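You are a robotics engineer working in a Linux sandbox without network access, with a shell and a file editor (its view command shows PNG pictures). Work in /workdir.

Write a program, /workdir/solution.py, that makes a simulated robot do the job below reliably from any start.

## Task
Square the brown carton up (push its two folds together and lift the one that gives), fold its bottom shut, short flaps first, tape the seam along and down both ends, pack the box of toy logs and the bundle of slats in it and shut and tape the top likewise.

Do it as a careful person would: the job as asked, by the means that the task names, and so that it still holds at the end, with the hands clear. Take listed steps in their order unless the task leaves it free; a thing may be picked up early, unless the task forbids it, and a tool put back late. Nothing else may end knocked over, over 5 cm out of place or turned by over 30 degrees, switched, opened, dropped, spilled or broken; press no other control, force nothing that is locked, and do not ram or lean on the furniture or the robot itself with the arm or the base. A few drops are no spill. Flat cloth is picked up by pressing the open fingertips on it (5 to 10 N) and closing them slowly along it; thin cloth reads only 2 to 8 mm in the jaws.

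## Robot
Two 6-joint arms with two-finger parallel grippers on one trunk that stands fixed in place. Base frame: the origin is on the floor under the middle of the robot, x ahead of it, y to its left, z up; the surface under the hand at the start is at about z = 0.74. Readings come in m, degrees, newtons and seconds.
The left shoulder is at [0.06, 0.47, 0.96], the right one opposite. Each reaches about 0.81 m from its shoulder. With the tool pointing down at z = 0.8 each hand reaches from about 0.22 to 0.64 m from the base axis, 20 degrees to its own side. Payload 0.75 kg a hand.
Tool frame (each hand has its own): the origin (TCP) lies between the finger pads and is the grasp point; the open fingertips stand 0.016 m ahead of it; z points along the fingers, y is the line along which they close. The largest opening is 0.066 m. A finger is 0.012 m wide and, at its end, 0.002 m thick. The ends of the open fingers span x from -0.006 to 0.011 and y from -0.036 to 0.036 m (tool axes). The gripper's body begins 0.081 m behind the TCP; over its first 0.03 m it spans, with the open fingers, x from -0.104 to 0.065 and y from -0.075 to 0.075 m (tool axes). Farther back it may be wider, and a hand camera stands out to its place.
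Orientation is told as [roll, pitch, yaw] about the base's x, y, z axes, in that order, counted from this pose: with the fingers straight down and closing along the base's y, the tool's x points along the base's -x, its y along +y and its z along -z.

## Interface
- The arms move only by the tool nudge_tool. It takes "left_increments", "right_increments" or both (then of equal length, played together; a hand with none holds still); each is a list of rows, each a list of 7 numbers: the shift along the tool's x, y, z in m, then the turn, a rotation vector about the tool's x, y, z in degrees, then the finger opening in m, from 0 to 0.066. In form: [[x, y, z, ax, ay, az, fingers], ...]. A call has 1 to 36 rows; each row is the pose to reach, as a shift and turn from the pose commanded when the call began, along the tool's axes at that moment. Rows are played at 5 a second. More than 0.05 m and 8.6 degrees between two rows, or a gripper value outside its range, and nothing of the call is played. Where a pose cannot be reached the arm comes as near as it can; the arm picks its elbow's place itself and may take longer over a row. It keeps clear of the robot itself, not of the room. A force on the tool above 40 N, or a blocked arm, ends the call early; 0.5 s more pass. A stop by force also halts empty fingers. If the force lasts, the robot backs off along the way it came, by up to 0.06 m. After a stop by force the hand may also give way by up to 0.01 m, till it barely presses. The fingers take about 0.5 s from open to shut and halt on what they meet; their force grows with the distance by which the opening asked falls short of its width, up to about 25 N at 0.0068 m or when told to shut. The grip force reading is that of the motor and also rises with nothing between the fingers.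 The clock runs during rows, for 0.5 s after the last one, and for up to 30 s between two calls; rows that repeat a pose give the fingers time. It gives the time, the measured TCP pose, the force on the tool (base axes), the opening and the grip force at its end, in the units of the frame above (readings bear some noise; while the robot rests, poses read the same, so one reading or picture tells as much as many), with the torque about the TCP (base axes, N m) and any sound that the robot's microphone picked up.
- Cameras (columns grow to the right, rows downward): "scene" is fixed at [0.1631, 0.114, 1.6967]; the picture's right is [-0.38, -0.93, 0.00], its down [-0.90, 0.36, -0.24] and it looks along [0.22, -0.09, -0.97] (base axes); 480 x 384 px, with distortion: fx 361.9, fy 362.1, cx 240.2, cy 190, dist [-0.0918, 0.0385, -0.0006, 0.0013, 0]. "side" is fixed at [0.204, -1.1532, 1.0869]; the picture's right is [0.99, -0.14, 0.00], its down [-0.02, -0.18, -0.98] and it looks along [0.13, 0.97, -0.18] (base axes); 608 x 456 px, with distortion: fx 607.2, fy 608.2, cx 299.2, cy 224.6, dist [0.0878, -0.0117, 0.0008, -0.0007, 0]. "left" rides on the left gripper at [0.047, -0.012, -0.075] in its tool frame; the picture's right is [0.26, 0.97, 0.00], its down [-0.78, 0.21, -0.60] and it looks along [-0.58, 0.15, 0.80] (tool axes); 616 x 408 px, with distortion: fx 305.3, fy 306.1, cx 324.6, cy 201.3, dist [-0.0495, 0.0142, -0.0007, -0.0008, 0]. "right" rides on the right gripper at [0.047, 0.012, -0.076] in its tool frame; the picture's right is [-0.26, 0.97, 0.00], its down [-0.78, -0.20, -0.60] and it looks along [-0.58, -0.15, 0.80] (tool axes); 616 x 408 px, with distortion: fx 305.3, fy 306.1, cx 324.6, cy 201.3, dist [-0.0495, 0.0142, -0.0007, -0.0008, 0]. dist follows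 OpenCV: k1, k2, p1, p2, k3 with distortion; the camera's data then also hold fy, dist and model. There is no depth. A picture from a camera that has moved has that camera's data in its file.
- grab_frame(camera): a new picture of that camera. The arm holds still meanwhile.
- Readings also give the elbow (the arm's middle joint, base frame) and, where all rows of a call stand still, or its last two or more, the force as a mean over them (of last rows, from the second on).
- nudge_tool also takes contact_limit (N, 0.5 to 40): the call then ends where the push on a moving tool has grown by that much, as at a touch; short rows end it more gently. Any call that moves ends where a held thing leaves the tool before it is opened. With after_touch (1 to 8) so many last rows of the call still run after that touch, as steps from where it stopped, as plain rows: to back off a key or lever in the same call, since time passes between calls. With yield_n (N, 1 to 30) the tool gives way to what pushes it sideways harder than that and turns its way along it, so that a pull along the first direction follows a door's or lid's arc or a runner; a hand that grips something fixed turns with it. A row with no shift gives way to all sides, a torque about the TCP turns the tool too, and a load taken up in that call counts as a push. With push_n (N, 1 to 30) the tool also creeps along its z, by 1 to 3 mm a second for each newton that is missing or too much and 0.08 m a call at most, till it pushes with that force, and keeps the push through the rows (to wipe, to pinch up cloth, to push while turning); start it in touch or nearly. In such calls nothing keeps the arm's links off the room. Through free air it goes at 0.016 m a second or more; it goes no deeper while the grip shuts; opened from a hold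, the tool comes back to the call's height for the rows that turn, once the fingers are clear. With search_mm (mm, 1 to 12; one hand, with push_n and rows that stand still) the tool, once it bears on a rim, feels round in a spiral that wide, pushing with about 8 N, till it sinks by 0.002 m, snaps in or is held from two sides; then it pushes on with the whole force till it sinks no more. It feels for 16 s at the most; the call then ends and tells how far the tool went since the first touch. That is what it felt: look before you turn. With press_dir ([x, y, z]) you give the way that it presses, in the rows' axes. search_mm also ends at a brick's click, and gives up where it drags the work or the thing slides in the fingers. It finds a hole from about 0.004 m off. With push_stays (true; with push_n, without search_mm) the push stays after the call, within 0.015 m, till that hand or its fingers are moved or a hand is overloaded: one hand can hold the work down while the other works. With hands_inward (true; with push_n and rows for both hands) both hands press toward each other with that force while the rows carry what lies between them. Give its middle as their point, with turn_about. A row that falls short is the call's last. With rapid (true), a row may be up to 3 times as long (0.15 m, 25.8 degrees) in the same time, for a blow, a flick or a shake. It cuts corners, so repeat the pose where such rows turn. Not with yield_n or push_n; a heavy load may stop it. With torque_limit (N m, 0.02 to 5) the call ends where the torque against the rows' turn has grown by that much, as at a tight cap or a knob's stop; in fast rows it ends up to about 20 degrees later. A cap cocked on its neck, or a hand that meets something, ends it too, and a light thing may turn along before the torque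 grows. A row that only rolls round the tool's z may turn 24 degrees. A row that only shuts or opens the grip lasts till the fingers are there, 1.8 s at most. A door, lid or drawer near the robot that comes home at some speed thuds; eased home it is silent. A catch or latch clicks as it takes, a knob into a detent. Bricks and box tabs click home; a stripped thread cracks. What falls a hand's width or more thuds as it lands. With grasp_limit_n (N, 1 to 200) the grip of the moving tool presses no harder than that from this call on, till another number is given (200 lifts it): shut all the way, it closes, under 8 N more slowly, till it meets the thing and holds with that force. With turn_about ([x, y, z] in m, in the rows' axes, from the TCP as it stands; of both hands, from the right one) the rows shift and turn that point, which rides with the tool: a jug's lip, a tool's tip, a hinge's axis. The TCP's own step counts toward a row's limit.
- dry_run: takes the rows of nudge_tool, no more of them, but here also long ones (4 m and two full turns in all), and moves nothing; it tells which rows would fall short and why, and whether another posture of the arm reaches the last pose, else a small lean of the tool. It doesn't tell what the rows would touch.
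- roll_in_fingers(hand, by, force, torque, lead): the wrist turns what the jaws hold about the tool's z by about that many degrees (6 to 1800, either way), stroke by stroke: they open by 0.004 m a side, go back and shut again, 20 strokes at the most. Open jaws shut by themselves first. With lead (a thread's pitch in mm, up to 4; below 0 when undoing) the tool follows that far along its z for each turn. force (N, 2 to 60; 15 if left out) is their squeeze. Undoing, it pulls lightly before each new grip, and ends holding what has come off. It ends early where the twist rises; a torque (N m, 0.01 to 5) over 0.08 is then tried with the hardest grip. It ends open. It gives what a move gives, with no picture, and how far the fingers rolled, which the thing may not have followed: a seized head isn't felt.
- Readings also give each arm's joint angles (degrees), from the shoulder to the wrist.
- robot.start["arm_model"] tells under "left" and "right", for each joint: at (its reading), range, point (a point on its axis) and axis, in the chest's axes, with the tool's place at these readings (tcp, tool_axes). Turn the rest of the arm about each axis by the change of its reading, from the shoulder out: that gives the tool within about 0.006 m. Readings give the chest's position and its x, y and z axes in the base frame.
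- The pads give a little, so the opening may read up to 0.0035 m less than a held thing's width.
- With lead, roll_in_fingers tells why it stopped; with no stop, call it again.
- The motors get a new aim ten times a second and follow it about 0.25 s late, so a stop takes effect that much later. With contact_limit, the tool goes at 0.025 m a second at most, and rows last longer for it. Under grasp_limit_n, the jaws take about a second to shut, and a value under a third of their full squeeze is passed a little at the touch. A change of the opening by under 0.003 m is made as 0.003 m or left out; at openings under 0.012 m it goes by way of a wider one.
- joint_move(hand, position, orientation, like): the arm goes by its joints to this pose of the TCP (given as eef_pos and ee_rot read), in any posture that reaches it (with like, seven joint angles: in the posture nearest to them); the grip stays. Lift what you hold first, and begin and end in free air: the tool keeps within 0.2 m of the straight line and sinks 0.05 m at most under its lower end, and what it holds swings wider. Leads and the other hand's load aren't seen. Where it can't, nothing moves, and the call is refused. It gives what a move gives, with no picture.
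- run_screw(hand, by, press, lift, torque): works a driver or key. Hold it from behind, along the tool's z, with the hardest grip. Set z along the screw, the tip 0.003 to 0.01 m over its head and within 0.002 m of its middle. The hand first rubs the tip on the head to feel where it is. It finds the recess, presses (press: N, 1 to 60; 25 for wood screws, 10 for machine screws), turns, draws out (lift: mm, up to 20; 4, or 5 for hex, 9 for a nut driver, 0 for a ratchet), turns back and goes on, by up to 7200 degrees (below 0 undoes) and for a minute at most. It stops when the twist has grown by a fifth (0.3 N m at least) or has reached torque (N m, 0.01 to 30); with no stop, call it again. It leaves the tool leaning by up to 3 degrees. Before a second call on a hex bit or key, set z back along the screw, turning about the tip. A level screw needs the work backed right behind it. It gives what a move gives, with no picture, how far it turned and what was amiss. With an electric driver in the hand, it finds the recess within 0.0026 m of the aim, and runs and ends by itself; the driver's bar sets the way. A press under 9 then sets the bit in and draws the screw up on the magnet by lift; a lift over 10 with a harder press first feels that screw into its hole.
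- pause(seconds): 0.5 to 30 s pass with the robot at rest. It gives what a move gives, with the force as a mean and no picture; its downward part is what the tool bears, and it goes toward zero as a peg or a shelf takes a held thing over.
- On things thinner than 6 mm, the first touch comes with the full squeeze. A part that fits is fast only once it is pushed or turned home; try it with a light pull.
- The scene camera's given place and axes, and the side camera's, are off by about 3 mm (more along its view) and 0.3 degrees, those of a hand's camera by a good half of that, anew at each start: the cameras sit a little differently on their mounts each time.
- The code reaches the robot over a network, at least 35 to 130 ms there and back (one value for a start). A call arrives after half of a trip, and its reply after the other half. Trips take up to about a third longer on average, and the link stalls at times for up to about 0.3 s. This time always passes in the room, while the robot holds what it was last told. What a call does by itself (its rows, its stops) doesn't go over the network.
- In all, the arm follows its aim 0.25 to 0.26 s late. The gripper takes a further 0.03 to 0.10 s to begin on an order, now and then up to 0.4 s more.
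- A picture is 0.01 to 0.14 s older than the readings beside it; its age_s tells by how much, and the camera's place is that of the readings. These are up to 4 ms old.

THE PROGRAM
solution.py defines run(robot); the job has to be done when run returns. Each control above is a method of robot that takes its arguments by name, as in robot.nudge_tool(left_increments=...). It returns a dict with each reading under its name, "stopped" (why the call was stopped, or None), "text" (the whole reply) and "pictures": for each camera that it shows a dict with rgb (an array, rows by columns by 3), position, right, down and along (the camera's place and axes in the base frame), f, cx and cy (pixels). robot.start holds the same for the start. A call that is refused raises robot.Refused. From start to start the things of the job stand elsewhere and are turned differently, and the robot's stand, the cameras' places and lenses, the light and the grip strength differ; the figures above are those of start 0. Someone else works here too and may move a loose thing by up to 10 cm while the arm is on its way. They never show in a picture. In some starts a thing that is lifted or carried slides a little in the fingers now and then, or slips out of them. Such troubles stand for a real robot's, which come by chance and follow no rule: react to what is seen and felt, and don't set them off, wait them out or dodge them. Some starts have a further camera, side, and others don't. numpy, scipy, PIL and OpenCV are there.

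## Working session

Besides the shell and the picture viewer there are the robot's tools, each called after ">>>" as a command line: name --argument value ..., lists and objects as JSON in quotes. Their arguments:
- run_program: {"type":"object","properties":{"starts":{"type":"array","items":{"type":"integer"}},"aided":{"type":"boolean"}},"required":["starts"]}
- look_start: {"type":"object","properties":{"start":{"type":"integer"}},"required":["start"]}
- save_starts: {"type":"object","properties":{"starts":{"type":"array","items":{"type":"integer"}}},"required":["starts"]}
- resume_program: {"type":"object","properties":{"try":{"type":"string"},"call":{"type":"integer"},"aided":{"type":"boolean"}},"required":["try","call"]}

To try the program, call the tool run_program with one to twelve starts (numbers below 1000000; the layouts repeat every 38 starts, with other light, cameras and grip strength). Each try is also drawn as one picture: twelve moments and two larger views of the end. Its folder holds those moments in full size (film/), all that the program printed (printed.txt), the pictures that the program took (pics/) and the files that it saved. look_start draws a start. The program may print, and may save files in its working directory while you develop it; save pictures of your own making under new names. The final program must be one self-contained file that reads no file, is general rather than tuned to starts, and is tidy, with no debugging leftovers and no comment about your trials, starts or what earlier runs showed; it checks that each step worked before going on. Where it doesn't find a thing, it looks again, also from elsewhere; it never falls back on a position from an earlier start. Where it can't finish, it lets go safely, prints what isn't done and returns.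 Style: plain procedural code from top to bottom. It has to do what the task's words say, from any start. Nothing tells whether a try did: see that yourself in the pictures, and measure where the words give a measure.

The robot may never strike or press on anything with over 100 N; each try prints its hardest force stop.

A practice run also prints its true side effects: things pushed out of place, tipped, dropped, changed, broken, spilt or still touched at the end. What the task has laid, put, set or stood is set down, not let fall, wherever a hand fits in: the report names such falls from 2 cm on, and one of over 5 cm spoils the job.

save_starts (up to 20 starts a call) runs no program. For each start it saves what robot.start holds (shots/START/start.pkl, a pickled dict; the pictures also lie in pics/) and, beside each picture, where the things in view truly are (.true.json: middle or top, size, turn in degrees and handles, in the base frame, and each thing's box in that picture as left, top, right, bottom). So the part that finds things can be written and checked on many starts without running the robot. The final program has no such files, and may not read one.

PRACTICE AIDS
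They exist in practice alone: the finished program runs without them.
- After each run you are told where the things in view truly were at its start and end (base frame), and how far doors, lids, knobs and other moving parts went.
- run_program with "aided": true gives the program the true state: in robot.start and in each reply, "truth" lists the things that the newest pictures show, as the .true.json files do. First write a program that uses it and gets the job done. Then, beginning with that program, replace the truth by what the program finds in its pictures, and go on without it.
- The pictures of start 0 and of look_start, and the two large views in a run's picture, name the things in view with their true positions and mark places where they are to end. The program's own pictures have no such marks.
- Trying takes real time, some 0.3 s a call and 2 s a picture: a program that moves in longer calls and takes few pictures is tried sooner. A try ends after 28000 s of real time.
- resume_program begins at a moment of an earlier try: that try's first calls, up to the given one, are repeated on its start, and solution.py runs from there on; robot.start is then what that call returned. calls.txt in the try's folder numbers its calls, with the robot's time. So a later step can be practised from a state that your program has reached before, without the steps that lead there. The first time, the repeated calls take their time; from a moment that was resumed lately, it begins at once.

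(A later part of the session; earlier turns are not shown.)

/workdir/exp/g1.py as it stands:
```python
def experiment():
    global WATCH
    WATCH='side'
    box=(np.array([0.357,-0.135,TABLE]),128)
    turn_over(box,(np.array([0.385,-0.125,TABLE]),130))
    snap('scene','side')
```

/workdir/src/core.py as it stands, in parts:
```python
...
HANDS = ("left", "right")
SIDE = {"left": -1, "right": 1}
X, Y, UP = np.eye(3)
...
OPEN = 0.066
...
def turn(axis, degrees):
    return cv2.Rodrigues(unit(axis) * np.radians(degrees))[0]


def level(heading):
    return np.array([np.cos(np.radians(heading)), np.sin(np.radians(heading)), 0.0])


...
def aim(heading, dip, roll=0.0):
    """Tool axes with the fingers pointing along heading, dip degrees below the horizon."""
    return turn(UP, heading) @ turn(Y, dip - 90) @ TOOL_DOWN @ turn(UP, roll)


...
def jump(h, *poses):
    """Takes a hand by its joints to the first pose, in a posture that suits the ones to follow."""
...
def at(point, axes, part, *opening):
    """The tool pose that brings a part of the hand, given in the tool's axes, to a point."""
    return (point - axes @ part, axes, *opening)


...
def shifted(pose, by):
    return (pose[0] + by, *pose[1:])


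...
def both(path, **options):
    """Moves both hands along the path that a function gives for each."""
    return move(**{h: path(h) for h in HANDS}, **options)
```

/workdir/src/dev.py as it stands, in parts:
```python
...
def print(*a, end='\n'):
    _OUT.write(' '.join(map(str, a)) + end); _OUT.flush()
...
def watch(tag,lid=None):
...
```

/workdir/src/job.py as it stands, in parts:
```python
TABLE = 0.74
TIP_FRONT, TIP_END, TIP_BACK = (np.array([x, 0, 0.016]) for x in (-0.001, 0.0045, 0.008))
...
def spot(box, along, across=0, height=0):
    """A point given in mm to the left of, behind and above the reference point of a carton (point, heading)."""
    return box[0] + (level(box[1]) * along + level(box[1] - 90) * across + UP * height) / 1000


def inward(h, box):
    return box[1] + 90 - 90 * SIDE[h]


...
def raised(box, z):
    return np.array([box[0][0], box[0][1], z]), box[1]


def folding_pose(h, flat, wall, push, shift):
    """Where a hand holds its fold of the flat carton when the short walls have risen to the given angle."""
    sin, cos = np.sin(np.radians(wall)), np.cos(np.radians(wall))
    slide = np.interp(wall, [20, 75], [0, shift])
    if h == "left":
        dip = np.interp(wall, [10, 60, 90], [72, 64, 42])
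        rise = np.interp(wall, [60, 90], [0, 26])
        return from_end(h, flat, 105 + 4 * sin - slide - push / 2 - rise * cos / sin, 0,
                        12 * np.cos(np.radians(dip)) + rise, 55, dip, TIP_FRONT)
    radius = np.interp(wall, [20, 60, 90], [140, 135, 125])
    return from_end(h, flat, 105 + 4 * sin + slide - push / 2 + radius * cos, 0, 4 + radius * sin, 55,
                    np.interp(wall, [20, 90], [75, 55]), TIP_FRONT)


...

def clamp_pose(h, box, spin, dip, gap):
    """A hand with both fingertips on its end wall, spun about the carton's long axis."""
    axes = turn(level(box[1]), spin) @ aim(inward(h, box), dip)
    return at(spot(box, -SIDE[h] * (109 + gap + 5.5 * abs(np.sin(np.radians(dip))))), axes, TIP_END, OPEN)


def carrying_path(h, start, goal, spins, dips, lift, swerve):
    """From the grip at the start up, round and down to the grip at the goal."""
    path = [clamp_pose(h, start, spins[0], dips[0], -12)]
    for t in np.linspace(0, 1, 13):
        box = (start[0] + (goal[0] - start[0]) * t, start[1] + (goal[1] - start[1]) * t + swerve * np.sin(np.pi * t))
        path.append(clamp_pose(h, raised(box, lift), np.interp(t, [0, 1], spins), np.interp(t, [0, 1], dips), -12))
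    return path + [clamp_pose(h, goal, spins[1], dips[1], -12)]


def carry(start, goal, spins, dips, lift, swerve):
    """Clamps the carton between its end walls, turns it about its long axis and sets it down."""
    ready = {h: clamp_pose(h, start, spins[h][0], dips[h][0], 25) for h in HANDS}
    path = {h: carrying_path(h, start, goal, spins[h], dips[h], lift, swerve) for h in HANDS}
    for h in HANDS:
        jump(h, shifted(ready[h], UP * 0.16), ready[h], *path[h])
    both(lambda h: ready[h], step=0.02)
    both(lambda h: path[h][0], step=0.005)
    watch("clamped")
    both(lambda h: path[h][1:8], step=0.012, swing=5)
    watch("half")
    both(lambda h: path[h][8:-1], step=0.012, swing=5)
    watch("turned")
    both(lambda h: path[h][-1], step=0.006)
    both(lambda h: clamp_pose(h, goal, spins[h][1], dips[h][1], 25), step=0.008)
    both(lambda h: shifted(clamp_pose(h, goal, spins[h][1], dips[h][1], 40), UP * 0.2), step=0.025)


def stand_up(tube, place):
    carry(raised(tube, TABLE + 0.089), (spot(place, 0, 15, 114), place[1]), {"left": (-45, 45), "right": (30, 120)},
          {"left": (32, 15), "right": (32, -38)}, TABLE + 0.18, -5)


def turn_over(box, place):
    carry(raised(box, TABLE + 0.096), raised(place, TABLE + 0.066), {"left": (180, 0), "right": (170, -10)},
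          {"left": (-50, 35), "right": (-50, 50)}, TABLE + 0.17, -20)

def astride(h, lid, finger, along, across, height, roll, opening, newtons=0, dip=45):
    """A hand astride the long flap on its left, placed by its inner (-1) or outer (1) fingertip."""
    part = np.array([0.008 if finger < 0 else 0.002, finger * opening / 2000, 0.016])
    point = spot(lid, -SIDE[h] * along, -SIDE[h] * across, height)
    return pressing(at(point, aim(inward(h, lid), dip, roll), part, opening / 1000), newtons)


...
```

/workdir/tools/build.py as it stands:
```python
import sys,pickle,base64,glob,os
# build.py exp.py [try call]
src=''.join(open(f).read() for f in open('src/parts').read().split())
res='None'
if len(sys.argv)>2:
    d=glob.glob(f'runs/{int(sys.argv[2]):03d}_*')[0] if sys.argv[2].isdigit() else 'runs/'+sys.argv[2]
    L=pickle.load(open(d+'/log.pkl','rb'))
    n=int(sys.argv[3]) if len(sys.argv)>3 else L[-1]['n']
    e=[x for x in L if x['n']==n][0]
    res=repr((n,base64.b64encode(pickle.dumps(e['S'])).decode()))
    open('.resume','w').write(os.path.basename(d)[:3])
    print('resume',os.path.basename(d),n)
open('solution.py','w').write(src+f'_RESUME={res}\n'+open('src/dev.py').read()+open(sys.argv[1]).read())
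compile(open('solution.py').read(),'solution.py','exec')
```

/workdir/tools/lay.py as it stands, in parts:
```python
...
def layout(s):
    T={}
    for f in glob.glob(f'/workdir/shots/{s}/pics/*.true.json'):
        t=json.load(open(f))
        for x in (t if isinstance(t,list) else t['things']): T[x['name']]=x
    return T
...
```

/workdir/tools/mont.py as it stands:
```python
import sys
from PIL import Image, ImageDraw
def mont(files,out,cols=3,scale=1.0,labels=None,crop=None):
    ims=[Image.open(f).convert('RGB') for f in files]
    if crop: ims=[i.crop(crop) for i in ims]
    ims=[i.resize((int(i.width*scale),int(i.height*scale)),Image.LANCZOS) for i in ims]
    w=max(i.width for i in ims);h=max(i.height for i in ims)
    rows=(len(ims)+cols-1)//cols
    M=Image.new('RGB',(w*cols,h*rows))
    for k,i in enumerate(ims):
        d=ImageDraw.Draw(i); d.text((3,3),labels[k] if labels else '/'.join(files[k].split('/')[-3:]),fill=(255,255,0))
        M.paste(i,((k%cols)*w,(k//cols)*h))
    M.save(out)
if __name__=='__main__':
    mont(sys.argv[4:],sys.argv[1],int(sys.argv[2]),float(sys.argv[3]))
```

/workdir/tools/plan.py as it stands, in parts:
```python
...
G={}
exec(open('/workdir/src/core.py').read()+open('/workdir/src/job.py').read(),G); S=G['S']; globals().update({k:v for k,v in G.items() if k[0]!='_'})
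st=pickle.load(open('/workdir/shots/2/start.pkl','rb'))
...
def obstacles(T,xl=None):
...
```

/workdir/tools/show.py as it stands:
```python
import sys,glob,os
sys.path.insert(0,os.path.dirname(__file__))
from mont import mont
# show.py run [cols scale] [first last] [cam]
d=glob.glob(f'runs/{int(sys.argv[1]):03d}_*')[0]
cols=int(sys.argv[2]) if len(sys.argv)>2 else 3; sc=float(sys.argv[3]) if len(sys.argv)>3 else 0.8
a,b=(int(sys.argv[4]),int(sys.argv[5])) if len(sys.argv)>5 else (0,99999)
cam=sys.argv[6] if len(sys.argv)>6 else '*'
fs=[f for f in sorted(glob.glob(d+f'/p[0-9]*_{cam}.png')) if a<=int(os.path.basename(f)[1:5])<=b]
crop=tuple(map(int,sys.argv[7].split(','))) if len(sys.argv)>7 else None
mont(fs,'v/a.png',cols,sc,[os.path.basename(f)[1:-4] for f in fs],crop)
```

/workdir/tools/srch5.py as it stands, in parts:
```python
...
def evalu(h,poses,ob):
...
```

```bash
cd /workdir && cat runs/052_start2/log.txt; python3 tools/show.py 52 3 0.7 0 999
```

```text
#99 t201 | l [263 -14 1013] e[-1 1 8] a0.9 F[-4 9 -2] w66.1
#100 t204 | r [446 -256 1011] e[-3 0 5] a0.8 F[-11 -2 -3] w66.1
#101 t206 | l [262 -15 845] e[-1 0 0] a0.3 F[0 -1 2] w66.1 | r [450 -255 846] e[0 1 1] a0.1 F[2 0 3] w66.1
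#102 t208 | l [280 -40 837] e[-7 5 -8] a1.6 F[-12 21  4] w66.1 | r [436 -239 845] e[10 -12 -1] a1.8 F[19 -8 -3] w66.1
  pic 103 clamped ft=1 lw=91 | C[ 360 -136  856] y127
#104 t215 | l [337 -17 908] e[0 4 -2] a0.7 F[-13 26  9] w65.2 | r [425 -254 911] e[13 -18  1] a3.0 F[-1 -19  3] w66.1
  pic 105 half ft=-1 bt=1 lw=91 | C[ 411 -122  857] y110
#106 t221 | l [309 -39 916] e[-5 1 -7] a1.1 F[-10 18  2] w66.1 | r [465 -226 924] e[13 -16 -1] a3.4 F[20 -7 -2] w66.1
  pic 107 turned ft=-1 bt=2 lw=91 | C[ 424 -104  881] y129
#108 t225 | l [306 -43 824] e[-8 -3 5] a0.5 F[-12 17 11] w65.9 | r [466 -227 821] e[14 -17  0] a3.4 F[12 -10  3] w66.1
#109 t227 | l [290 -12 819] e[0 0 0] a0.2 F[4 -8 -6] w66.1 | r [477 -238 821] e[0 0 0] a0.2 F[-11 -2  2] w66.1
#110 t229 | l [281  1 1018] e[1 1 -1] a0.3 F[1 0 -5] w66.1 | r [484 -251 1020] e[-1 -1 -1] a0.4 F[-1 0 -5] w66.1
  pic 112 lt=1 ft=-1 lw=91 | C[423 -94 856] y129
```

View /workdir/v/a.png

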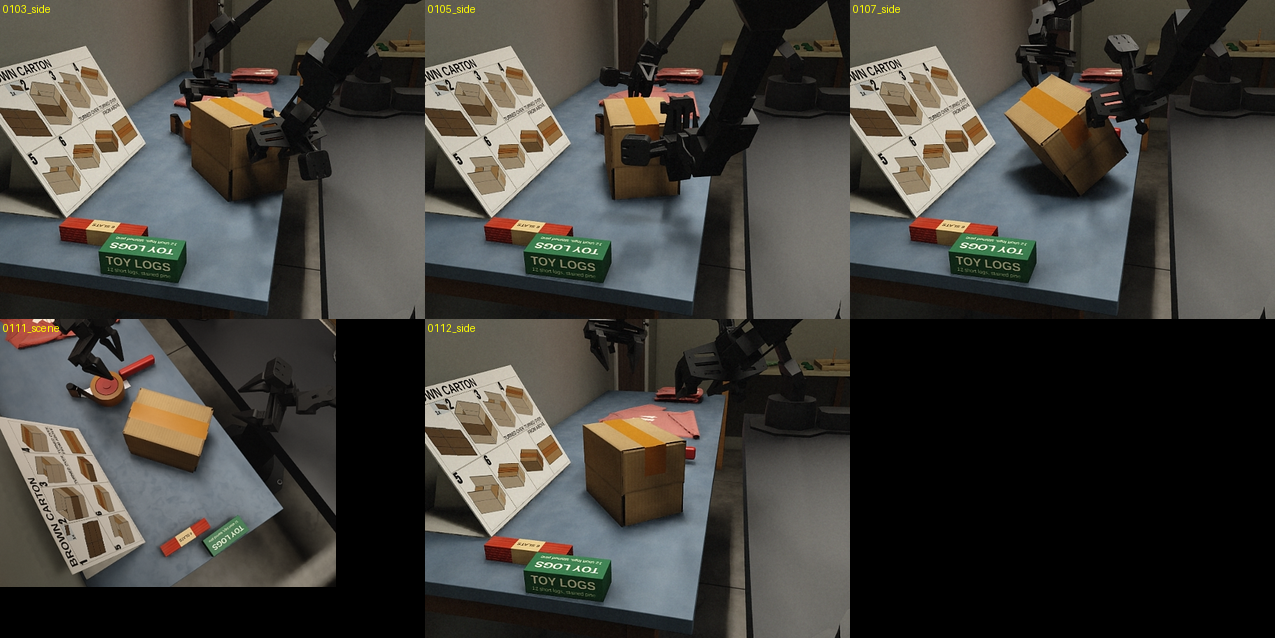

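```bash
cd /workdir && ls runs/052_start2/film; cat runs/052_start2/calls.txt | tail -16; grep -n -A12 "clamped" runs/042_start2/log.txt | head -30; python3 tools/show.py 52 2 2.2 103 107 side 230,40,520,320
```

```text
00_117s.png
01_124s.png
02_132s.png
03_141s.png
04_152s.png
05_164s.png
06_185s.png
07_197s.png
08_208s.png
09_221s.png
10_229s.png
11_229s.png
97 193.9 s nudge_tool
98 197.1 s nudge_tool
99 201.3 s joint_move
100 204.1 s joint_move
101 206.3 s nudge_tool
102 208.5 s nudge_tool
103 208.6 s grab_frame
104 215.4 s nudge_tool
105 215.4 s grab_frame
106 220.9 s nudge_tool
107 220.9 s grab_frame
108 225.1 s nudge_tool
109 226.7 s nudge_tool
110 229.1 s nudge_tool
111 229.2 s grab_frame
112 229.2 s grab_frame
19:  pic 20 clamped lb=0 rb=-0 bb=0 fb=1 lw=92 | C[453 -60 814] y90
20-#21 t47 | l [385 25 925] e[4 8 -6] a1.1 F[0 13 1] w64.3 | r [454 -218 920] e[13 -18 -1] a3.0 F[15 -15 -7] w66.1
21-  pic 22 half lb=-0 rb=-0 bb=0 fb=1 lw=89 | C[408 -96 906] y106
22-#23 t50 | l [304 -31 924] e[-8 -2 -2] a1.5 F[-10 11  5] w64.6 | r [457 -232 922] e[13 -17 -1] a3.1 F[8 -11 -6] w66.1
23-  pic 24 turned lb=-0 rb=-0 bb=0 fb=1 lw=85 | C[ 368 -137  918] y131
24-#25 t53 | l [302 -32 863] e[-11 -4  3] a1.7 F[-13 18  9] w64.6 | r [459 -229 860] e[15 -14  2] a3.2 F[1 -10  4] w66.1
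25-#26 t55 | l [289  2 860] e[0 1 0] a0.2 F[5 -6 -7] w64.3 | r [466 -245 858] e[0 0 1] a0.3 F[-9 0 3] w66.1
26-#27 t57 | l [280  12 1059] e[0 -1 -1] a0.3 F[2 0 -7] w64.3 | r [476 -256 1056] e[0 0 -1] a0.4 F[-2 1 -6] w66.1
27-  find up rb=-0 lb=-0 bb=0 fb=1 lw=85 | C[ 364 -132  856] y131
28-#29 t59 | l [202 -42 1037] e[0 3 7] a0.7 F[-1 12 -3] w64.3
29-#30 t62 | r [428 -305 1035] e[-2 -1 5] a0.7 F[-11 -1 -3] w66.1
30-#31 t63 | l [219 -72 972] e[0 -2 2] a0.3 F[-2 10 -1] w64.3 | r [407 -284 970] e[0 1 1] a0.2 F[10 1 1] w66.1
31-#32 t68 | l [266 -114 931] e[11 -8 35] a5.3 F[8 -12 23] w65.0 | r [376 -229 925] e[0 15 30] a5.7 F[-6 3 30] w65.9
```

View /workdir/v/a.png

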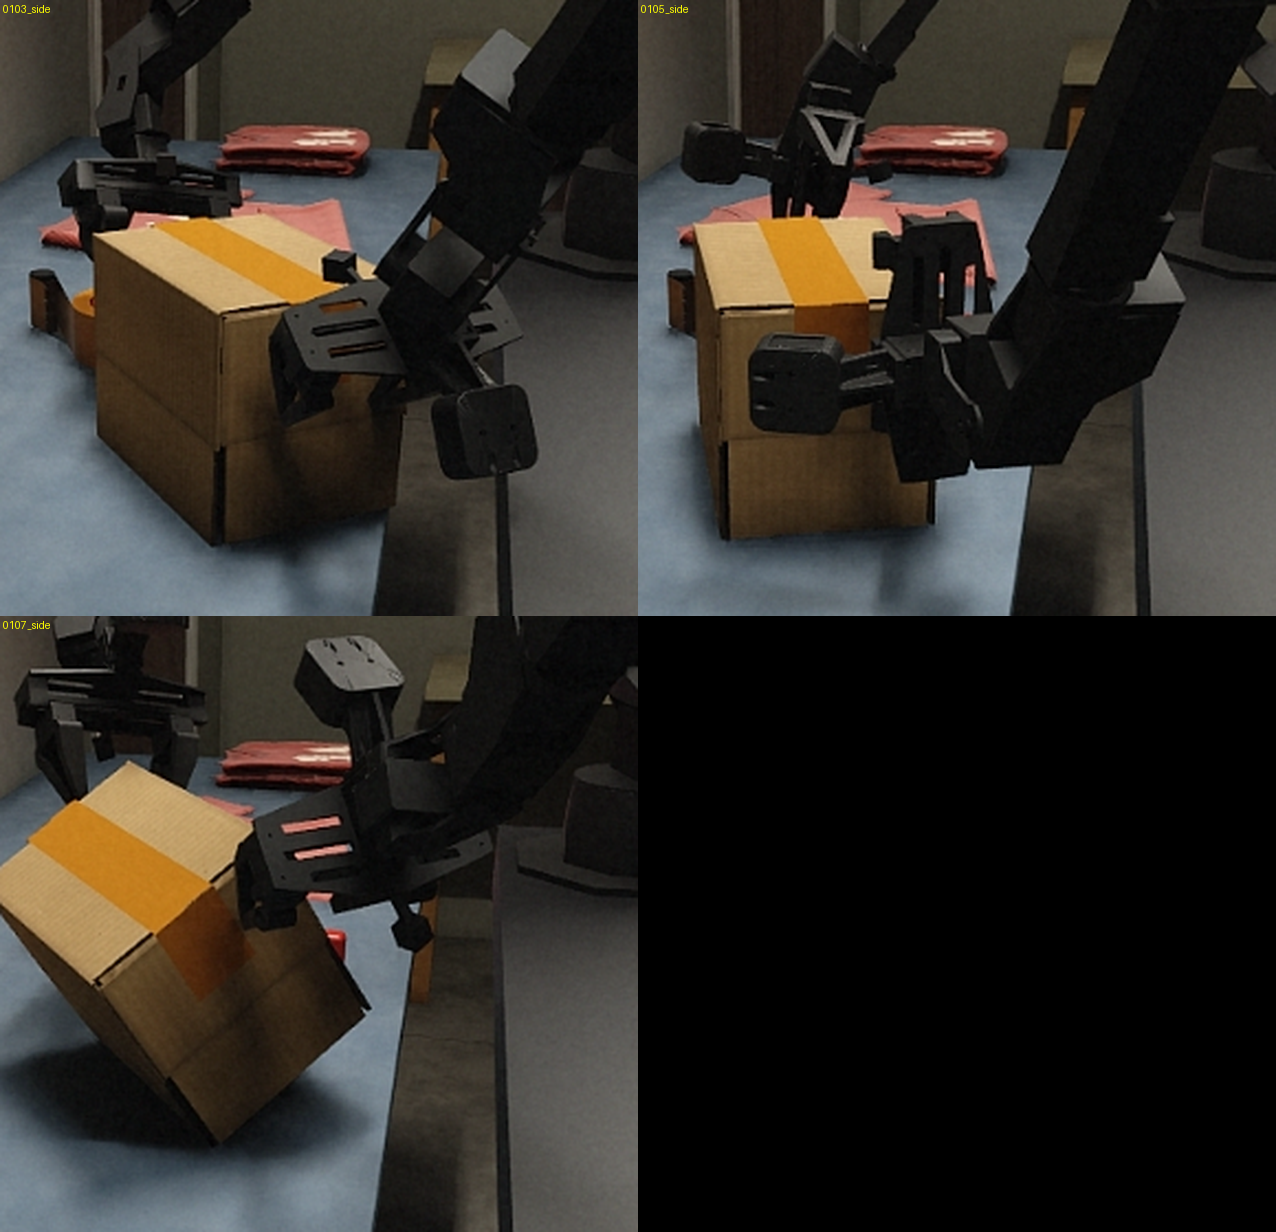

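```bash
cd /workdir && cat > exp/g2.py <<'E'
def experiment():
    global WATCH
    WATCH='side'
    start=(np.array([0.357,-0.135,TABLE+0.096]),128); goal=(np.array([0.385,-0.125,TABLE+0.066]),130)
    spins={"left": (180, 0), "right": (170, -10)}; dips={"left": (-50, 35), "right": (-50, 50)}
    path = {h: carrying_path(h, start, goal, spins[h], dips[h], TABLE+0.17, -20) for h in HANDS}
    for z in (0.015,0.04):
        both(lambda h: shifted(path[h][0],UP*z), step=0.008); watch('lift')
    for k in range(1,7):
        both(lambda h: path[h][k], step=0.012, swing=5); watch('k%d'%k)
E
python3 tools/build.py exp/g2.py 52 103 && python3 tools/fake.py
```

```text
resume 052_start2 103
fake time 11 ok
left [ 64.  22.  94.   9. -56.  37.] [ 73.  33. 118. 153. -19. 101.]
right [  4.  20.  93.  46.  69. -52.] [ 15.  38. 118.  91.  93.  50.]
```

>>> resume_program --try "052_start2" --call 103 --aided true

```text
start 2: the program ran to its end; ended at 220 s after 16 calls; force stops 0; side effects: order carton right is still touched; order carton left is still touched; picture: runs/053_start2/film.png
truly, at the start (base frame, m): brown carton middle [0.437, -0.01, 0.742], turned -90.0 degrees; box of toy logs middle [0.446, 0.238, 0.761], turned 2.0 degrees; brown carton inside top [0.397, -0.01, 0.813], turned -90.0 degrees; bundle of slats middle [0.542, 0.18, 0.755], turned 0.0 degrees; brown carton front bottom flap middle [0.356, -0.01, 0.742], turned to 0.0 degrees (shut 90.0, open 0.0); brown carton left bottom flap middle [0.36, 0.025, 0.748], turned to 0.0 degrees (shut 90.0, open 0.0); brown carton back bottom flap middle [0.356, -0.15, 0.751], turned to 0.0 degrees (shut 90.0, open 0.0); brown carton left wall middle [0.437, 0.025, 0.748], turned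 to 2.0 degrees (shut 90.0, open 0.0); brown carton back wall middle [0.437, -0.15, 0.751], turned to 178.0 degrees (shut 90.0, open 0.0); brown carton left top flap middle [0.514, 0.025, 0.748], turned to 0.0 degrees (shut 90.0, open 0.0); brown carton front top flap middle [0.518, -0.01, 0.742], turned to 0.0 degrees (shut 90.0, open 0.0); brown carton back top flap middle [0.518, -0.15, 0.751], turned to 0.0 degrees (shut 90.0, open 0.0); red tape gun middle [0.456, -0.364, 0.769], turned 0.0 degrees; carton leaflet middle [0.741, -0.08, 0.873], turned -90.0 degrees
truly, at the end (base frame, m): brown carton middle [0.335, -0.16, 0.911], turned -61.0 degrees; box of toy logs middle [0.446, 0.238, 0.761], turned 2.0 degrees; brown carton inside top [0.406, -0.12, 0.903], turned -61.0 degrees; bundle of slats middle [0.542, 0.18, 0.755], turned 0.0 degrees; brown carton left wall middle [0.333, -0.037, 0.87], turned to 91.0 degrees (shut 90.0, open 0.0); brown carton right wall middle [0.438, -0.223, 0.87], turned to 91.0 degrees (shut 90.0, open 0.0); brown carton left bottom flap middle [0.372, -0.056, 0.904], turned to 89.8 degrees (shut 90.0, open 0.0); brown carton right bottom flap middle [0.441, -0.181, 0.905], turned to 89.8 degrees (shut 90.0, open 0.0); brown carton left top flap middle [0.294, -0.057, 0.807], turned to -2.9 degrees (shut 90.0, open 0.0); brown carton right top flap middle [0.398, -0.243, 0.807], turned to 2.9 degrees (shut 90.0, open 0.0); brown carton front bottom flap middle [0.383, -0.133, 0.928], turned to 90.2 degrees (shut 90.0, open 0.0); brown carton back bottom flap middle [0.433, -0.102, 0.887], turned to 90.1 degrees (shut 90.0, open 0.0); brown carton back wall middle [0.436, -0.1, 0.829], turned to 89.0 degrees (shut 90.0, open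 0.0); brown carton front top flap middle [0.294, -0.182, 0.844], turned to 1.2 degrees (shut 90.0, open 0.0); red tape gun middle [0.458, -0.361, 0.769], turned -1.0 degrees; brown carton back top flap middle [0.391, -0.125, 0.766], turned to 9.6 degrees (shut 90.0, open 0.0)
truly, parts that move: brown carton front bottom flap turns from 90 (shut) to 0 (open) degrees: 0 at the start, 0 to 90.2 on the way, 90.2 at the end; brown carton left bottom flap turns from 90 (shut) to 0 (open) degrees: 0 at the start, 0 to 89.9 on the way, 89.8 at the end; brown carton back bottom flap turns from 90 (shut) to 0 (open) degrees: 0 at the start, 0 to 90.2 on the way, 90.1 at the end; brown carton left wall turns from 90 (shut) to 0 (open) degrees: 2 at the start, 2 to 91 on the way, 91 at the end; brown carton back wall turns from 90 (shut) to 0 (open) degrees: 178 at the start, 89 to 178 on the way, 89 at the end; brown carton left top flap turns from 90 (shut) to 0 (open) degrees: 0 at the start, -2.9 to 0 on the way, -2.9 at the end; brown carton front top flap turns from 90 (shut) to 0 (open) degrees: 0 at the start, 0 to 1.3 on the way, 1.2 at the end; brown carton back top flap turns from 90 (shut) to 0 (open) degrees: 0 at the start, -0.2 to 10.1 on the way, 9.6 at the end
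```

```bash
cd /workdir && cat runs/053_start2/log.txt; python3 tools/show.py 53 4 1.1 0 999 side 230,40,520,320
```

```text
#104 t210 | l [279 -40 849] e[-7  4 -11] a1.9 F[-8 11 -7] w66.1 | r [436 -239 859] e[10 -12 -1] a1.5 F[6 -10 -6] w66.1
  pic 105 lift ft=1 lw=91 | C[ 360 -135  860] y127
#106 t211 | l [280 -41 873] e[-7  4 -12] a2.2 F[-8 11 -6] w66.1 | r [436 -240 884] e[9 -13 -1] a1.9 F[7 -10 -5] w66.1
  pic 107 lift ft=1 lw=91 | C[ 360 -136  865] y127
#108 t212 | l [280 -41 909] e[-6  4 -11] a2.2 F[-8 13 -6] w66.1 | r [435 -241 918] e[9 -14 -1] a1.9 F[7 -10 -5] w66.1
  pic 109 k1 ft=1 lw=91 | C[ 355 -140  880] y126
#110 t214 | l [287 -38 911] e[-8 0 -6] a1.5 F[-5 1 0] w66.1 | r [431 -248 914] e[11 -15 -2] a2.7 F[19 -11 -3] w65.9
  pic 111 k2 ft=1 bt=4 lw=91 | C[ 357 -139  875] y124
#112 t215 | l [296 -34 912] e[-9 -1 -3] a1.4 F[-9 12 7] w66.1 | r [426 -252 914] e[13 -15  0] a3.1 F[11 -13  4] w65.7
  pic 113 k3 ft=1 bt=9 lw=91 | C[ 363 -136  871] y121
#114 t217 | l [300 -34 916] e[-14 -6  4] a1.5 F[-14 13 13] w65.7 | r [427 -255 918] e[18 -16  7] a4.4 F[15 -16  8] w65.0
  pic 115 k4 lt=-1 rt=1 ft=1 bt=10 lw=91 | C[ 368 -135  871] y121
#116 t218 | l [305 -34 920] e[-18 -9 10] a2.6 F[-17 13 13] w65.2 | r [429 -256 921] e[21 -17 11] a5.4 F[8 -15 11] w64.1
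  pic 117 k5 lt=-2 rt=2 ft=1 bt=10 lw=91 | C[ 376 -133  870] y121
#118 t220 | l [314 -30 923] e[-16 -7 13] a3.3 F[-20 24 17] w63.5 | r [430 -256 923] e[21 -18 13] a5.4 F[5 -19 14] w63.7
  pic 119 k6 lt=-3 rt=3 ft=1 bt=10 lw=91 | C[ 386 -130  870] y119
```

View /workdir/v/a.png

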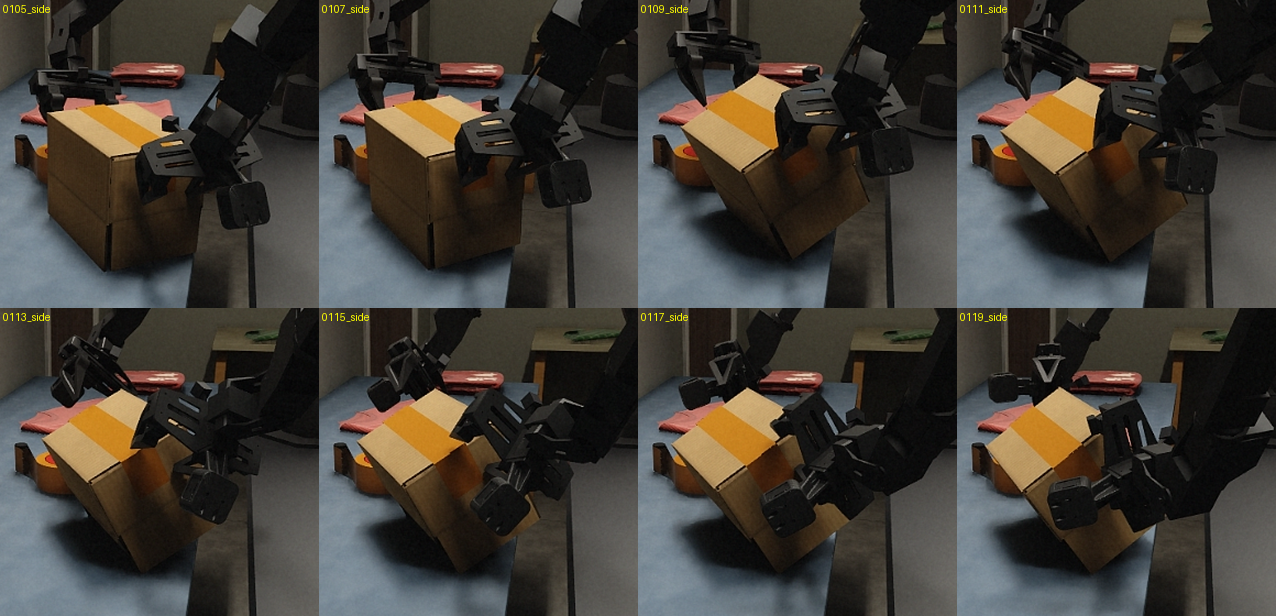

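```bash
cd /workdir && python3 - <<'E'
s=open('src/job.py').read()
old=s[s.index('def clamp_pose'):s.index('def astride')]
new='''def clamp_pose(h, box, spin, dip, gap):
    """The shut left hand is a pivot on its end wall; the open right hand is spun about the carton's long axis."""
    spin, dip, opening = (0, 35, 0.0) if h == "left" else (spin, dip, OPEN)
    axes = turn(level(box[1]), spin) @ aim(inward(h, box), dip)
    return at(spot(box, -SIDE[h] * (109 + gap + 5.5 * abs(np.sin(np.radians(dip))))), axes, TIP_END, opening)


def carrying_path(h, start, goal, spins, dips, lift, swerve):
    """From the grip at the start up, round and down to the grip at the goal."""
    path = [clamp_pose(h, start, spins[0], dips[0], -12)]
    for t in np.linspace(0, 1, 13):
        box = (start[0] + (goal[0] - start[0]) * t, start[1] + (goal[1] - start[1]) * t + swerve * np.sin(np.pi * t))
        path.append(clamp_pose(h, raised(box, lift), np.interp(t, [0, 1], spins), np.interp(t, [0, 1], dips), -12))
    return path + [clamp_pose(h, goal, spins[1], dips[1], -12)]


def carry(start, goal, spins, dips, lift, swerve):
    """Clamps the carton between its end walls, turns it about its long axis and sets it down."""
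    ready = {h: clamp_pose(h, start, spins[0], dips[0], 25) for h in HANDS}
    path = {h: carrying_path(h, start, goal, spins, dips, lift, swerve) for h in HANDS}
    for h in HANDS:
        jump(h, shifted(ready[h], UP * 0.16), ready[h], *path[h])
    both(lambda h: ready[h], step=0.02)
    both(lambda h: path[h][0], step=0.005)
    watch("clamped")
    both(lambda h: path[h][1], step=0.012, swing=5)
    watch("lifted")
    both(lambda h: path[h][2:8], step=0.012, swing=5)
    watch("half")
    both(lambda h: path[h][8:-1], step=0.012, swing=5)
    watch("turned")
    both(lambda h: path[h][-1], step=0.006)
    both(lambda h: clamp_pose(h, goal, spins[1], dips[1], 25), step=0.008)
    both(lambda h: shifted(clamp_pose(h, goal, spins[1], dips[1], 40), UP * 0.2), step=0.025)


def stand_up(tube, place):
    carry(raised(tube, TABLE + 0.089), (spot(place, 0, 15, 114), place[1]), (30, 120), (32, -38), TABLE + 0.18, -5)


def turn_over(box, place):
    carry(raised(box, TABLE + 0.096), raised(place, TABLE + 0.066), (170, -10), (-45, 45), TABLE + 0.17, -20)


'''
open('src/job.py','w').write(s.replace(old,new))
E
python3 tools/build.py exp/g1.py 51 98 && python3 tools/fake.py
```

```text
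resume 051_start2 98
fake time 10 ^^^^^^^^^^^^^^^^^^^^^^^^^^^^^^^^^^^^^^^^^^^^^^^^^^^^^^^^^^^^^^^^^^^^^^^^^^^^^^
  File "solution.py", line 393, in carry
    both(lambda h: path[h][2:8], step=0.012, swing=5)
    ~~~~^^^^^^^^^^^^^^^^^^^^^^^^^^^^^^^^^^^^^^^^^^^^^
  File "solution.py", line 295, in both
    return move(**{h: path(h) for h in HANDS}, **options)
  File "solution.py", line 209, in move
    rows = {h: plan_rows(h, poses[h]) for h in paths}
               ~~~~~~~~~^^^^^^^^^^^^^
  File "solution.py", line 160, in plan_rows
    raise Unfinished(f"the {h} hand can't reach {np.round(p, 3)} {new}")
Unfinished: the left hand can't reach [ 0.314 -0.034  0.923] [  63.1088   20.7589  106.6001 -190.7367    2.3998  190.4146]


left [  72.    8.  104. -129.   16.   65.] [ 74.  32. 115. -56.  23. 142.]
right [10. 23. 80. 48. 71. 38.] [14. 38. 95. 52. 93. 55.]
```

>>> resume_program --try "051_start2" --call 98 --aided true

```text
start 2: the program ran to its end; ended at 208 s after 7 calls; force stops 0; side effects: order carton right is still touched; order carton left is still touched; picture: runs/054_start2/film.png
truly, at the start (base frame, m): brown carton middle [0.437, -0.01, 0.742], turned -90.0 degrees; box of toy logs middle [0.446, 0.238, 0.761], turned 2.0 degrees; brown carton inside top [0.397, -0.01, 0.813], turned -90.0 degrees; bundle of slats middle [0.542, 0.18, 0.755], turned 0.0 degrees; brown carton front bottom flap middle [0.356, -0.01, 0.742], turned to 0.0 degrees (shut 90.0, open 0.0); brown carton left bottom flap middle [0.36, 0.025, 0.748], turned to 0.0 degrees (shut 90.0, open 0.0); brown carton back bottom flap middle [0.356, -0.15, 0.751], turned to 0.0 degrees (shut 90.0, open 0.0); brown carton left wall middle [0.437,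 0.025, 0.748], turned to 2.0 degrees (shut 90.0, open 0.0); brown carton back wall middle [0.437, -0.15, 0.751], turned to 178.0 degrees (shut 90.0, open 0.0); brown carton left top flap middle [0.514, 0.025, 0.748], turned to 0.0 degrees (shut 90.0, open 0.0); brown carton front top flap middle [0.518, -0.01, 0.742], turned to 0.0 degrees (shut 90.0, open 0.0); brown carton back top flap middle [0.518, -0.15, 0.751], turned to 0.0 degrees (shut 90.0, open 0.0); red tape gun middle [0.456, -0.364, 0.769], turned 0.0 degrees; carton leaflet middle [0.741, -0.08, 0.873], turned -90.0 degrees
truly, at the end (base frame, m): brown carton middle [0.294, -0.188, 0.92], turned -54.0 degrees; box of toy logs middle [0.446, 0.238, 0.761], turned 2.0 degrees; brown carton inside top [0.352, -0.146, 0.96], turned -54.0 degrees; bundle of slats middle [0.542, 0.18, 0.755], turned 0.0 degrees; brown carton left wall middle [0.29, -0.059, 0.918], turned to 91.0 degrees (shut 90.0, open 0.0); brown carton right wall middle [0.414, -0.232, 0.923], turned to 90.9 degrees (shut 90.0, open 0.0); brown carton left bottom flap middle [0.31, -0.086, 0.96], turned to 89.9 degrees (shut 90.0, open 0.0); brown carton left top flap middle [0.291, -0.06, 0.84], turned to -0.0 degrees (shut 90.0, open 0.0); brown carton right top flap middle [0.415, -0.234, 0.845], turned to -0.0 degrees (shut 90.0, open 0.0); brown carton right bottom flap middle [0.392, -0.203, 0.964], turned to 89.9 degrees (shut 90.0, open 0.0); brown carton back bottom flap middle [0.38, -0.123, 0.966], turned to 90.2 degrees (shut 90.0, open 0.0); brown carton back wall middle [0.41, -0.103, 0.921], turned to 89.1 degrees (shut 90.0, open 0.0); brown carton front bottom flap middle [0.322, -0.167, 0.965], turned to 90.2 degrees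 (shut 90.0, open 0.0); brown carton back top flap middle [0.411, -0.104, 0.839], turned to -0.4 degrees (shut 90.0, open 0.0); brown carton front top flap middle [0.296, -0.189, 0.838], turned to 1.5 degrees (shut 90.0, open 0.0); red tape gun middle [0.458, -0.361, 0.769], turned -1.0 degrees
truly, parts that move: brown carton front bottom flap turns from 90 (shut) to 0 (open) degrees: 0 at the start, 0 to 90.2 on the way, 90.2 at the end; brown carton left bottom flap turns from 90 (shut) to 0 (open) degrees: 0 at the start, 0 to 89.9 on the way, 89.9 at the end; brown carton back bottom flap turns from 90 (shut) to 0 (open) degrees: 0 at the start, 0 to 90.2 on the way, 90.2 at the end; brown carton left wall turns from 90 (shut) to 0 (open) degrees: 2 at the start, 2 to 91 on the way, 91 at the end; brown carton back wall turns from 90 (shut) to 0 (open) degrees: 178 at the start, 89.1 to 178 on the way, 89.1 at the end; brown carton left top flap turns from 90 (shut) to 0 (open) degrees: 0 at the start, 0 to 0 on the way, -0 at the end; brown carton front top flap turns from 90 (shut) to 0 (open) degrees: 0 at the start, 0 to 1.7 on the way, 1.5 at the end; brown carton back top flap turns from 90 (shut) to 0 (open) degrees: 0 at the start, -0.5 to 0 on the way, -0.4 at the end
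```

```bash
cd /workdir && cat runs/054_start2/log.txt; python3 tools/show.py 54 3 0.7 0 999
```

```text
#99 t198 | l [268 -19 1021] e[2 0 12] a1.2 F[-1 -1 3] w66.1
#100 t201 | r [447 -256 1010] e[-2 0 6] a1.1 F[-12 -2 -2] w66.1
#101 t204 | l [264 -18 849] e[-2 0 0] a0.3 F[1 -2 3] w0.0 | r [449 -255 845] e[-1 1 1] a0.2 F[3 1 4] w66.1
#102 t206 | l [282 -47 849] e[-7 1 0] a0.5 F[-14 26 11] w0.0 | r [439 -243 844] e[12 -16  0] a2.2 F[21 -12 -4] w66.1
  pic 103 clamped ft=2 lw=91 | C[ 354 -146  856] y126
#104 t208 | l [282 -46 910] e[-7  2 -13] a1.5 F[-10 14 -4] w0.0 | r [437 -243 916] e[10 -16 -2] a2.5 F[8 -12 -5] w66.1
  pic 105 lifted ft=2 lw=91 | C[ 352 -146  920] y126
Traceback (most recent call last):
  File "solution.py", line 633, in run
    start(); experiment()
             ~~~~~~~~~~^^
  File "solution.py", line 703, in experiment
    turn_over(box,(np.array([0.385,-0.125,TABLE]),130))
    ~~~~~~~~~^^^^^^^^^^^^^^^^^^^^^^^^^^^^^^^^^^^^^^^^^^
  File "solution.py", line 407, in turn_over
    carry(raised(box, TABLE + 0.096), raised(place, TABLE + 0.066), (170, -10), (-45, 45), TABLE + 0.17, -20)
    ~~~~~^^^^^^^^^^^^^^^^^^^^^^^^^^^^^^^^^^^^^^^^^^^^^^^^^^^^^^^^^^^^^^^^^^^^^^^^^^^^^^^^^^^^^^^^^^^^^^^^^^^^
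  File "solution.py", line 393, in carry
    both(lambda h: path[h][2:8], step=0.012, swing=5)
    ~~~~^^^^^^^^^^^^^^^^^^^^^^^^^^^^^^^^^^^^^^^^^^^^^
  File "solution.py", line 295, in both
    return move(**{h: path(h) for h in HANDS}, **options)
  File "solution.py", line 209, in move
    rows = {h: plan_rows(h, poses[h]) for h in paths}
               ~~~~~~~~~^^^^^^^^^^^^^
  File "solution.py", line 160, in plan_rows
    raise Unfinished(f"the {h} hand can't reach {np.round(p, 3)} {new}")
<run_path>.Unfinished: the left hand can't reach [ 0.314 -0.034  0.923] [  63.1088   20.7589  106.6001 -190.7367    2.3998  190.4146]
```

View /workdir/v/a.png

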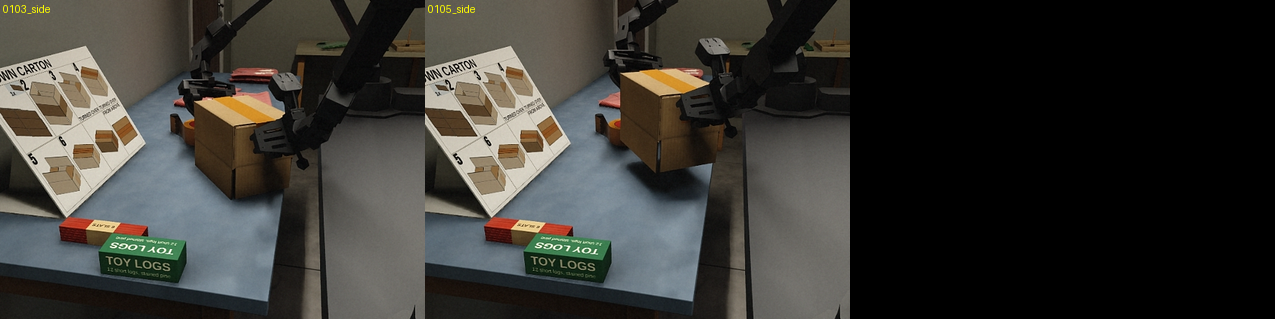

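```bash
cd /workdir && cat > tools/srch7.py <<'E'
from srch5 import *
T=layout(9); ob=obstacles(T,0.6)
B=lambda x,y,z,a:(np.array([x,y,z]),a)
def piv(box,off,dip,gap): return at(spot(box,109+gap),aim(box[1]+180+off,dip),TIP_END)
def path(start,goal,lift,sw,off,dip):
    P=[shifted(piv(start,off,dip,25),UP*.12),piv(start,off,dip,25),piv(start,off,dip,-12)]
    for t in np.linspace(0,1,7):
        box=(start[0]+(goal[0]-start[0])*t,start[1]+(goal[1]-start[1])*t+sw*np.sin(np.pi*t)); P.append(piv(raised(box,lift),off,dip,-12))
    return P+[piv(goal,off,dip,-12),piv(goal,off,dip,30),shifted(piv(goal,off,dip,30),UP*.12)]
for name,cases,lift,sw in (('turn',[(B(.36,-.132,.836,128),B(.385,-.125,.806,130)),(B(.41,-.13,.836,128),B(.41,-.125,.806,130))],.91,-20),
   ('stand',[(B(.45,-.06,.829,90),B(.375,-.12,.854,128)),(B(.40,-.1,.829,80),B(.375,-.12,.854,128)),(B(.42,-.02,.829,105),B(.42,-.12,.854,128))],.92,-5)):
    print(name)
    for dip in (10,20,30,40,48):
        o=f'dip {dip}: '
        for off in (-45,-30,-15,0,15,30):
            rs=[evalu('left',path(a,b,lift,sw,off,dip),ob) for a,b in cases]
            if all(rs):
                r=min(rs,key=lambda r:r[0]); o+=f' [{off}: {r[0]} {min(r[1],key=lambda k:r[1][k]*{"room":1.5,"q5":2}.get(k,1))}]'
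            else: o+=f' [{off}: -]'
        print(o)
E
cd tools && python3 srch7.py
```

```text
turn
dip 10:  [-45: 22 z] [-30: 8 deck] [-15: -14 deck] [0: -22 deck] [15: -22 deck] [30: -32 deck]
dip 20:  [-45: 31 ob] [-30: 15 deck] [-15: 5 deck] [0: -3 deck] [15: -8 deck] [30: -19 deck]
dip 30:  [-45: 39 room] [-30: 30 deck] [-15: 12 q5] [0: 2 deck] [15: -8 deck] [30: -13 deck]
dip 40:  [-45: 41 room] [-30: 31 deck] [-15: 1 room] [0: 13 q5] [15: 11 deck] [30: 10 deck]
dip 48:  [-45: 40 room] [-30: 29 q5] [-15: 1 q5] [0: 22 q5] [15: 20 deck] [30: 13 deck]
stand
dip 10:  [-45: -] [-30: -] [-15: 3 ob] [0: 3 ob] [15: -8 deck] [30: -14 deck]
dip 20:  [-45: -] [-30: 0 room] [-15: 19 room] [0: 10 deck] [15: 10 deck] [30: 7 deck]
dip 30:  [-45: -] [-30: 7 room] [-15: 9 q5] [0: 18 q5] [15: 17 deck] [30: 17 deck]
dip 40:  [-45: -] [-30: 12 room] [-15: 6 q5] [0: 15 q5] [15: 12 q5] [30: 7 q5]
dip 48:  [-45: -] [-30: 15 room] [-15: 14 q5] [0: 24 q5] [15: 19 q5] [30: 6 q5]
```

```bash
cd /workdir && sed -e 's/aim(box\[1\]+180+off,dip)/aim(off,dip)/' -e 's/for off in (-45,-30,-15,0,15,30)/for off in (-105,-95,-88,-80)/' -e 's/for dip in (10,20,30,40,48)/for dip in (25,33,40,46)/' tools/srch7.py > tools/srch8.py && cd tools && python3 srch8.py
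```

```text
turn
dip 25:  [-105: 31 room] [-95: 34 ob] [-88: 24 deck] [-80: 20 deck]
dip 33:  [-105: 34 room] [-95: 37 deck] [-88: 37 deck] [-80: 30 deck]
dip 40:  [-105: 36 room] [-95: 41 room] [-88: 43 deck] [-80: 30 q5]
dip 46:  [-105: 37 room] [-95: 42 room] [-88: 42 q5] [-80: 27 q5]
stand
dip 25:  [-105: 29 room] [-95: 31 ob] [-88: 31 ob] [-80: 31 ob]
dip 33:  [-105: 33 room] [-95: 40 room] [-88: 44 room] [-80: 38 q5]
dip 40:  [-105: 35 room] [-95: 41 room] [-88: 45 room] [-80: 34 q5]
dip 46:  [-105: 36 room] [-95: 42 room] [-88: 46 q5] [-80: 31 q5]
```

```bash
cd /workdir && python3 - <<'E'
s=open('src/job.py').read()
old=s[s.index('    spin, dip, opening = (0, 35'):s.index('def carrying_path')]
new='''    if h == "left":
        return at(spot(box, 112 + gap), aim(-90, 38), TIP_END, 0.0)
    axes = turn(level(box[1]), spin) @ aim(inward(h, box), dip)
    return at(spot(box, -109 - gap - 5.5 * abs(np.sin(np.radians(dip)))), axes, TIP_END, OPEN)


'''
open('src/job.py','w').write(s.replace(old,new))
E
python3 tools/build.py exp/g1.py 51 98 && python3 tools/fake.py
```

```text
resume 051_start2 98
fake time 29 ok
left [  50.    8.   96.   53.   26. -133.] [ 57.  39. 111. 104.  36. -72.]
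right [   5.   23.   62.   48.   71. -140.] [ 15.  46. 102.  84. 101.  55.]
```

>>> resume_program --try "051_start2" --call 98 --aided true

```text
start 2: the program ran to its end; ended at 228 s after 16 calls; force stops 0; side effects: none; picture: runs/055_start2/film.png
truly, at the start (base frame, m): brown carton middle [0.437, -0.01, 0.742], turned -90.0 degrees; box of toy logs middle [0.446, 0.238, 0.761], turned 2.0 degrees; brown carton inside top [0.397, -0.01, 0.813], turned -90.0 degrees; bundle of slats middle [0.542, 0.18, 0.755], turned 0.0 degrees; brown carton front bottom flap middle [0.356, -0.01, 0.742], turned to 0.0 degrees (shut 90.0, open 0.0); brown carton left bottom flap middle [0.36, 0.025, 0.748], turned to 0.0 degrees (shut 90.0, open 0.0); brown carton back bottom flap middle [0.356, -0.15, 0.751], turned to 0.0 degrees (shut 90.0, open 0.0); brown carton left wall middle [0.437, 0.025, 0.748], turned to 2.0 degrees (shut 90.0, open 0.0); brown carton back wall middle [0.437, -0.15, 0.751], turned to 178.0 degrees (shut 90.0, open 0.0); brown carton left top flap middle [0.514, 0.025, 0.748], turned to 0.0 degrees (shut 90.0, open 0.0); brown carton front top flap middle [0.518, -0.01, 0.742], turned to 0.0 degrees (shut 90.0, open 0.0); brown carton back top flap middle [0.518, -0.15, 0.751], turned to 0.0 degrees (shut 90.0, open 0.0); red tape gun middle [0.456, -0.364, 0.769], turned 0.0 degrees; carton leaflet middle [0.741, -0.08, 0.873], turned -90.0 degrees
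truly, at the end (base frame, m): brown carton middle [0.448, -0.072, 0.787], turned -49.0 degrees; box of toy logs middle [0.446, 0.238, 0.761], turned 2.0 degrees; brown carton inside top [0.394, -0.119, 0.748], turned -49.0 degrees; bundle of slats middle [0.542, 0.18, 0.755], turned 0.0 degrees; brown carton left top flap middle [0.323, -0.038, 0.865], turned to -0.0 degrees (shut 90.0, open 0.0); brown carton right top flap middle [0.463, -0.199, 0.865], turned to -0.0 degrees (shut 90.0, open 0.0); brown carton back top flap middle [0.338, -0.165, 0.869], turned to -0.2 degrees (shut 90.0, open 0.0); brown carton front top flap middle [0.447, -0.073, 0.869], turned to 1.1 degrees (shut 90.0, open 0.0); brown carton left wall middle [0.323, -0.038, 0.787], turned to 91.0 degrees (shut 90.0, open 0.0); brown carton right wall middle [0.463, -0.199, 0.787], turned to 91.0 degrees (shut 90.0, open 0.0); red tape gun middle [0.458, -0.361, 0.769], turned -1.0 degrees; brown carton left bottom flap middle [0.346, -0.065, 0.746], turned to 89.8 degrees (shut 90.0, open 0.0); brown carton back wall middle [0.338, -0.165, 0.787], turned to 89.0 degrees (shut 90.0, open 0.0); brown carton right bottom flap middle [0.44, -0.172, 0.746], turned to 89.8 degrees (shut 90.0, open 0.0); brown carton back bottom flap middle [0.365, -0.141, 0.742], turned to 90.1 degrees (shut 90.0, open 0.0); brown carton front bottom flap middle [0.421, -0.096, 0.742], turned to 90.1 degrees (shut 90.0, open 0.0)
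truly, parts that move: brown carton front bottom flap turns from 90 (shut) to 0 (open) degrees: 0 at the start, 0 to 90.2 on the way, 90.1 at the end; brown carton left bottom flap turns from 90 (shut) to 0 (open) degrees: 0 at the start, 0 to 89.9 on the way, 89.8 at the end; brown carton back bottom flap turns from 90 (shut) to 0 (open) degrees: 0 at the start, 0 to 90.2 on the way, 90.1 at the end; brown carton left wall turns from 90 (shut) to 0 (open) degrees: 2 at the start, 2 to 91 on the way, 91 at the end; brown carton back wall turns from 90 (shut) to 0 (open) degrees: 178 at the start, 89 to 178 on the way, 89 at the end; brown carton left top flap turns from 90 (shut) to 0 (open) degrees: 0 at the start, 0 to 0 on the way, -0 at the end; brown carton front top flap turns from 90 (shut) to 0 (open) degrees: 0 at the start, 0 to 1.3 on the way, 1.1 at the end; brown carton back top flap turns from 90 (shut) to 0 (open) degrees: 0 at the start, -0.2 to 0 on the way, -0.2 at the end
```

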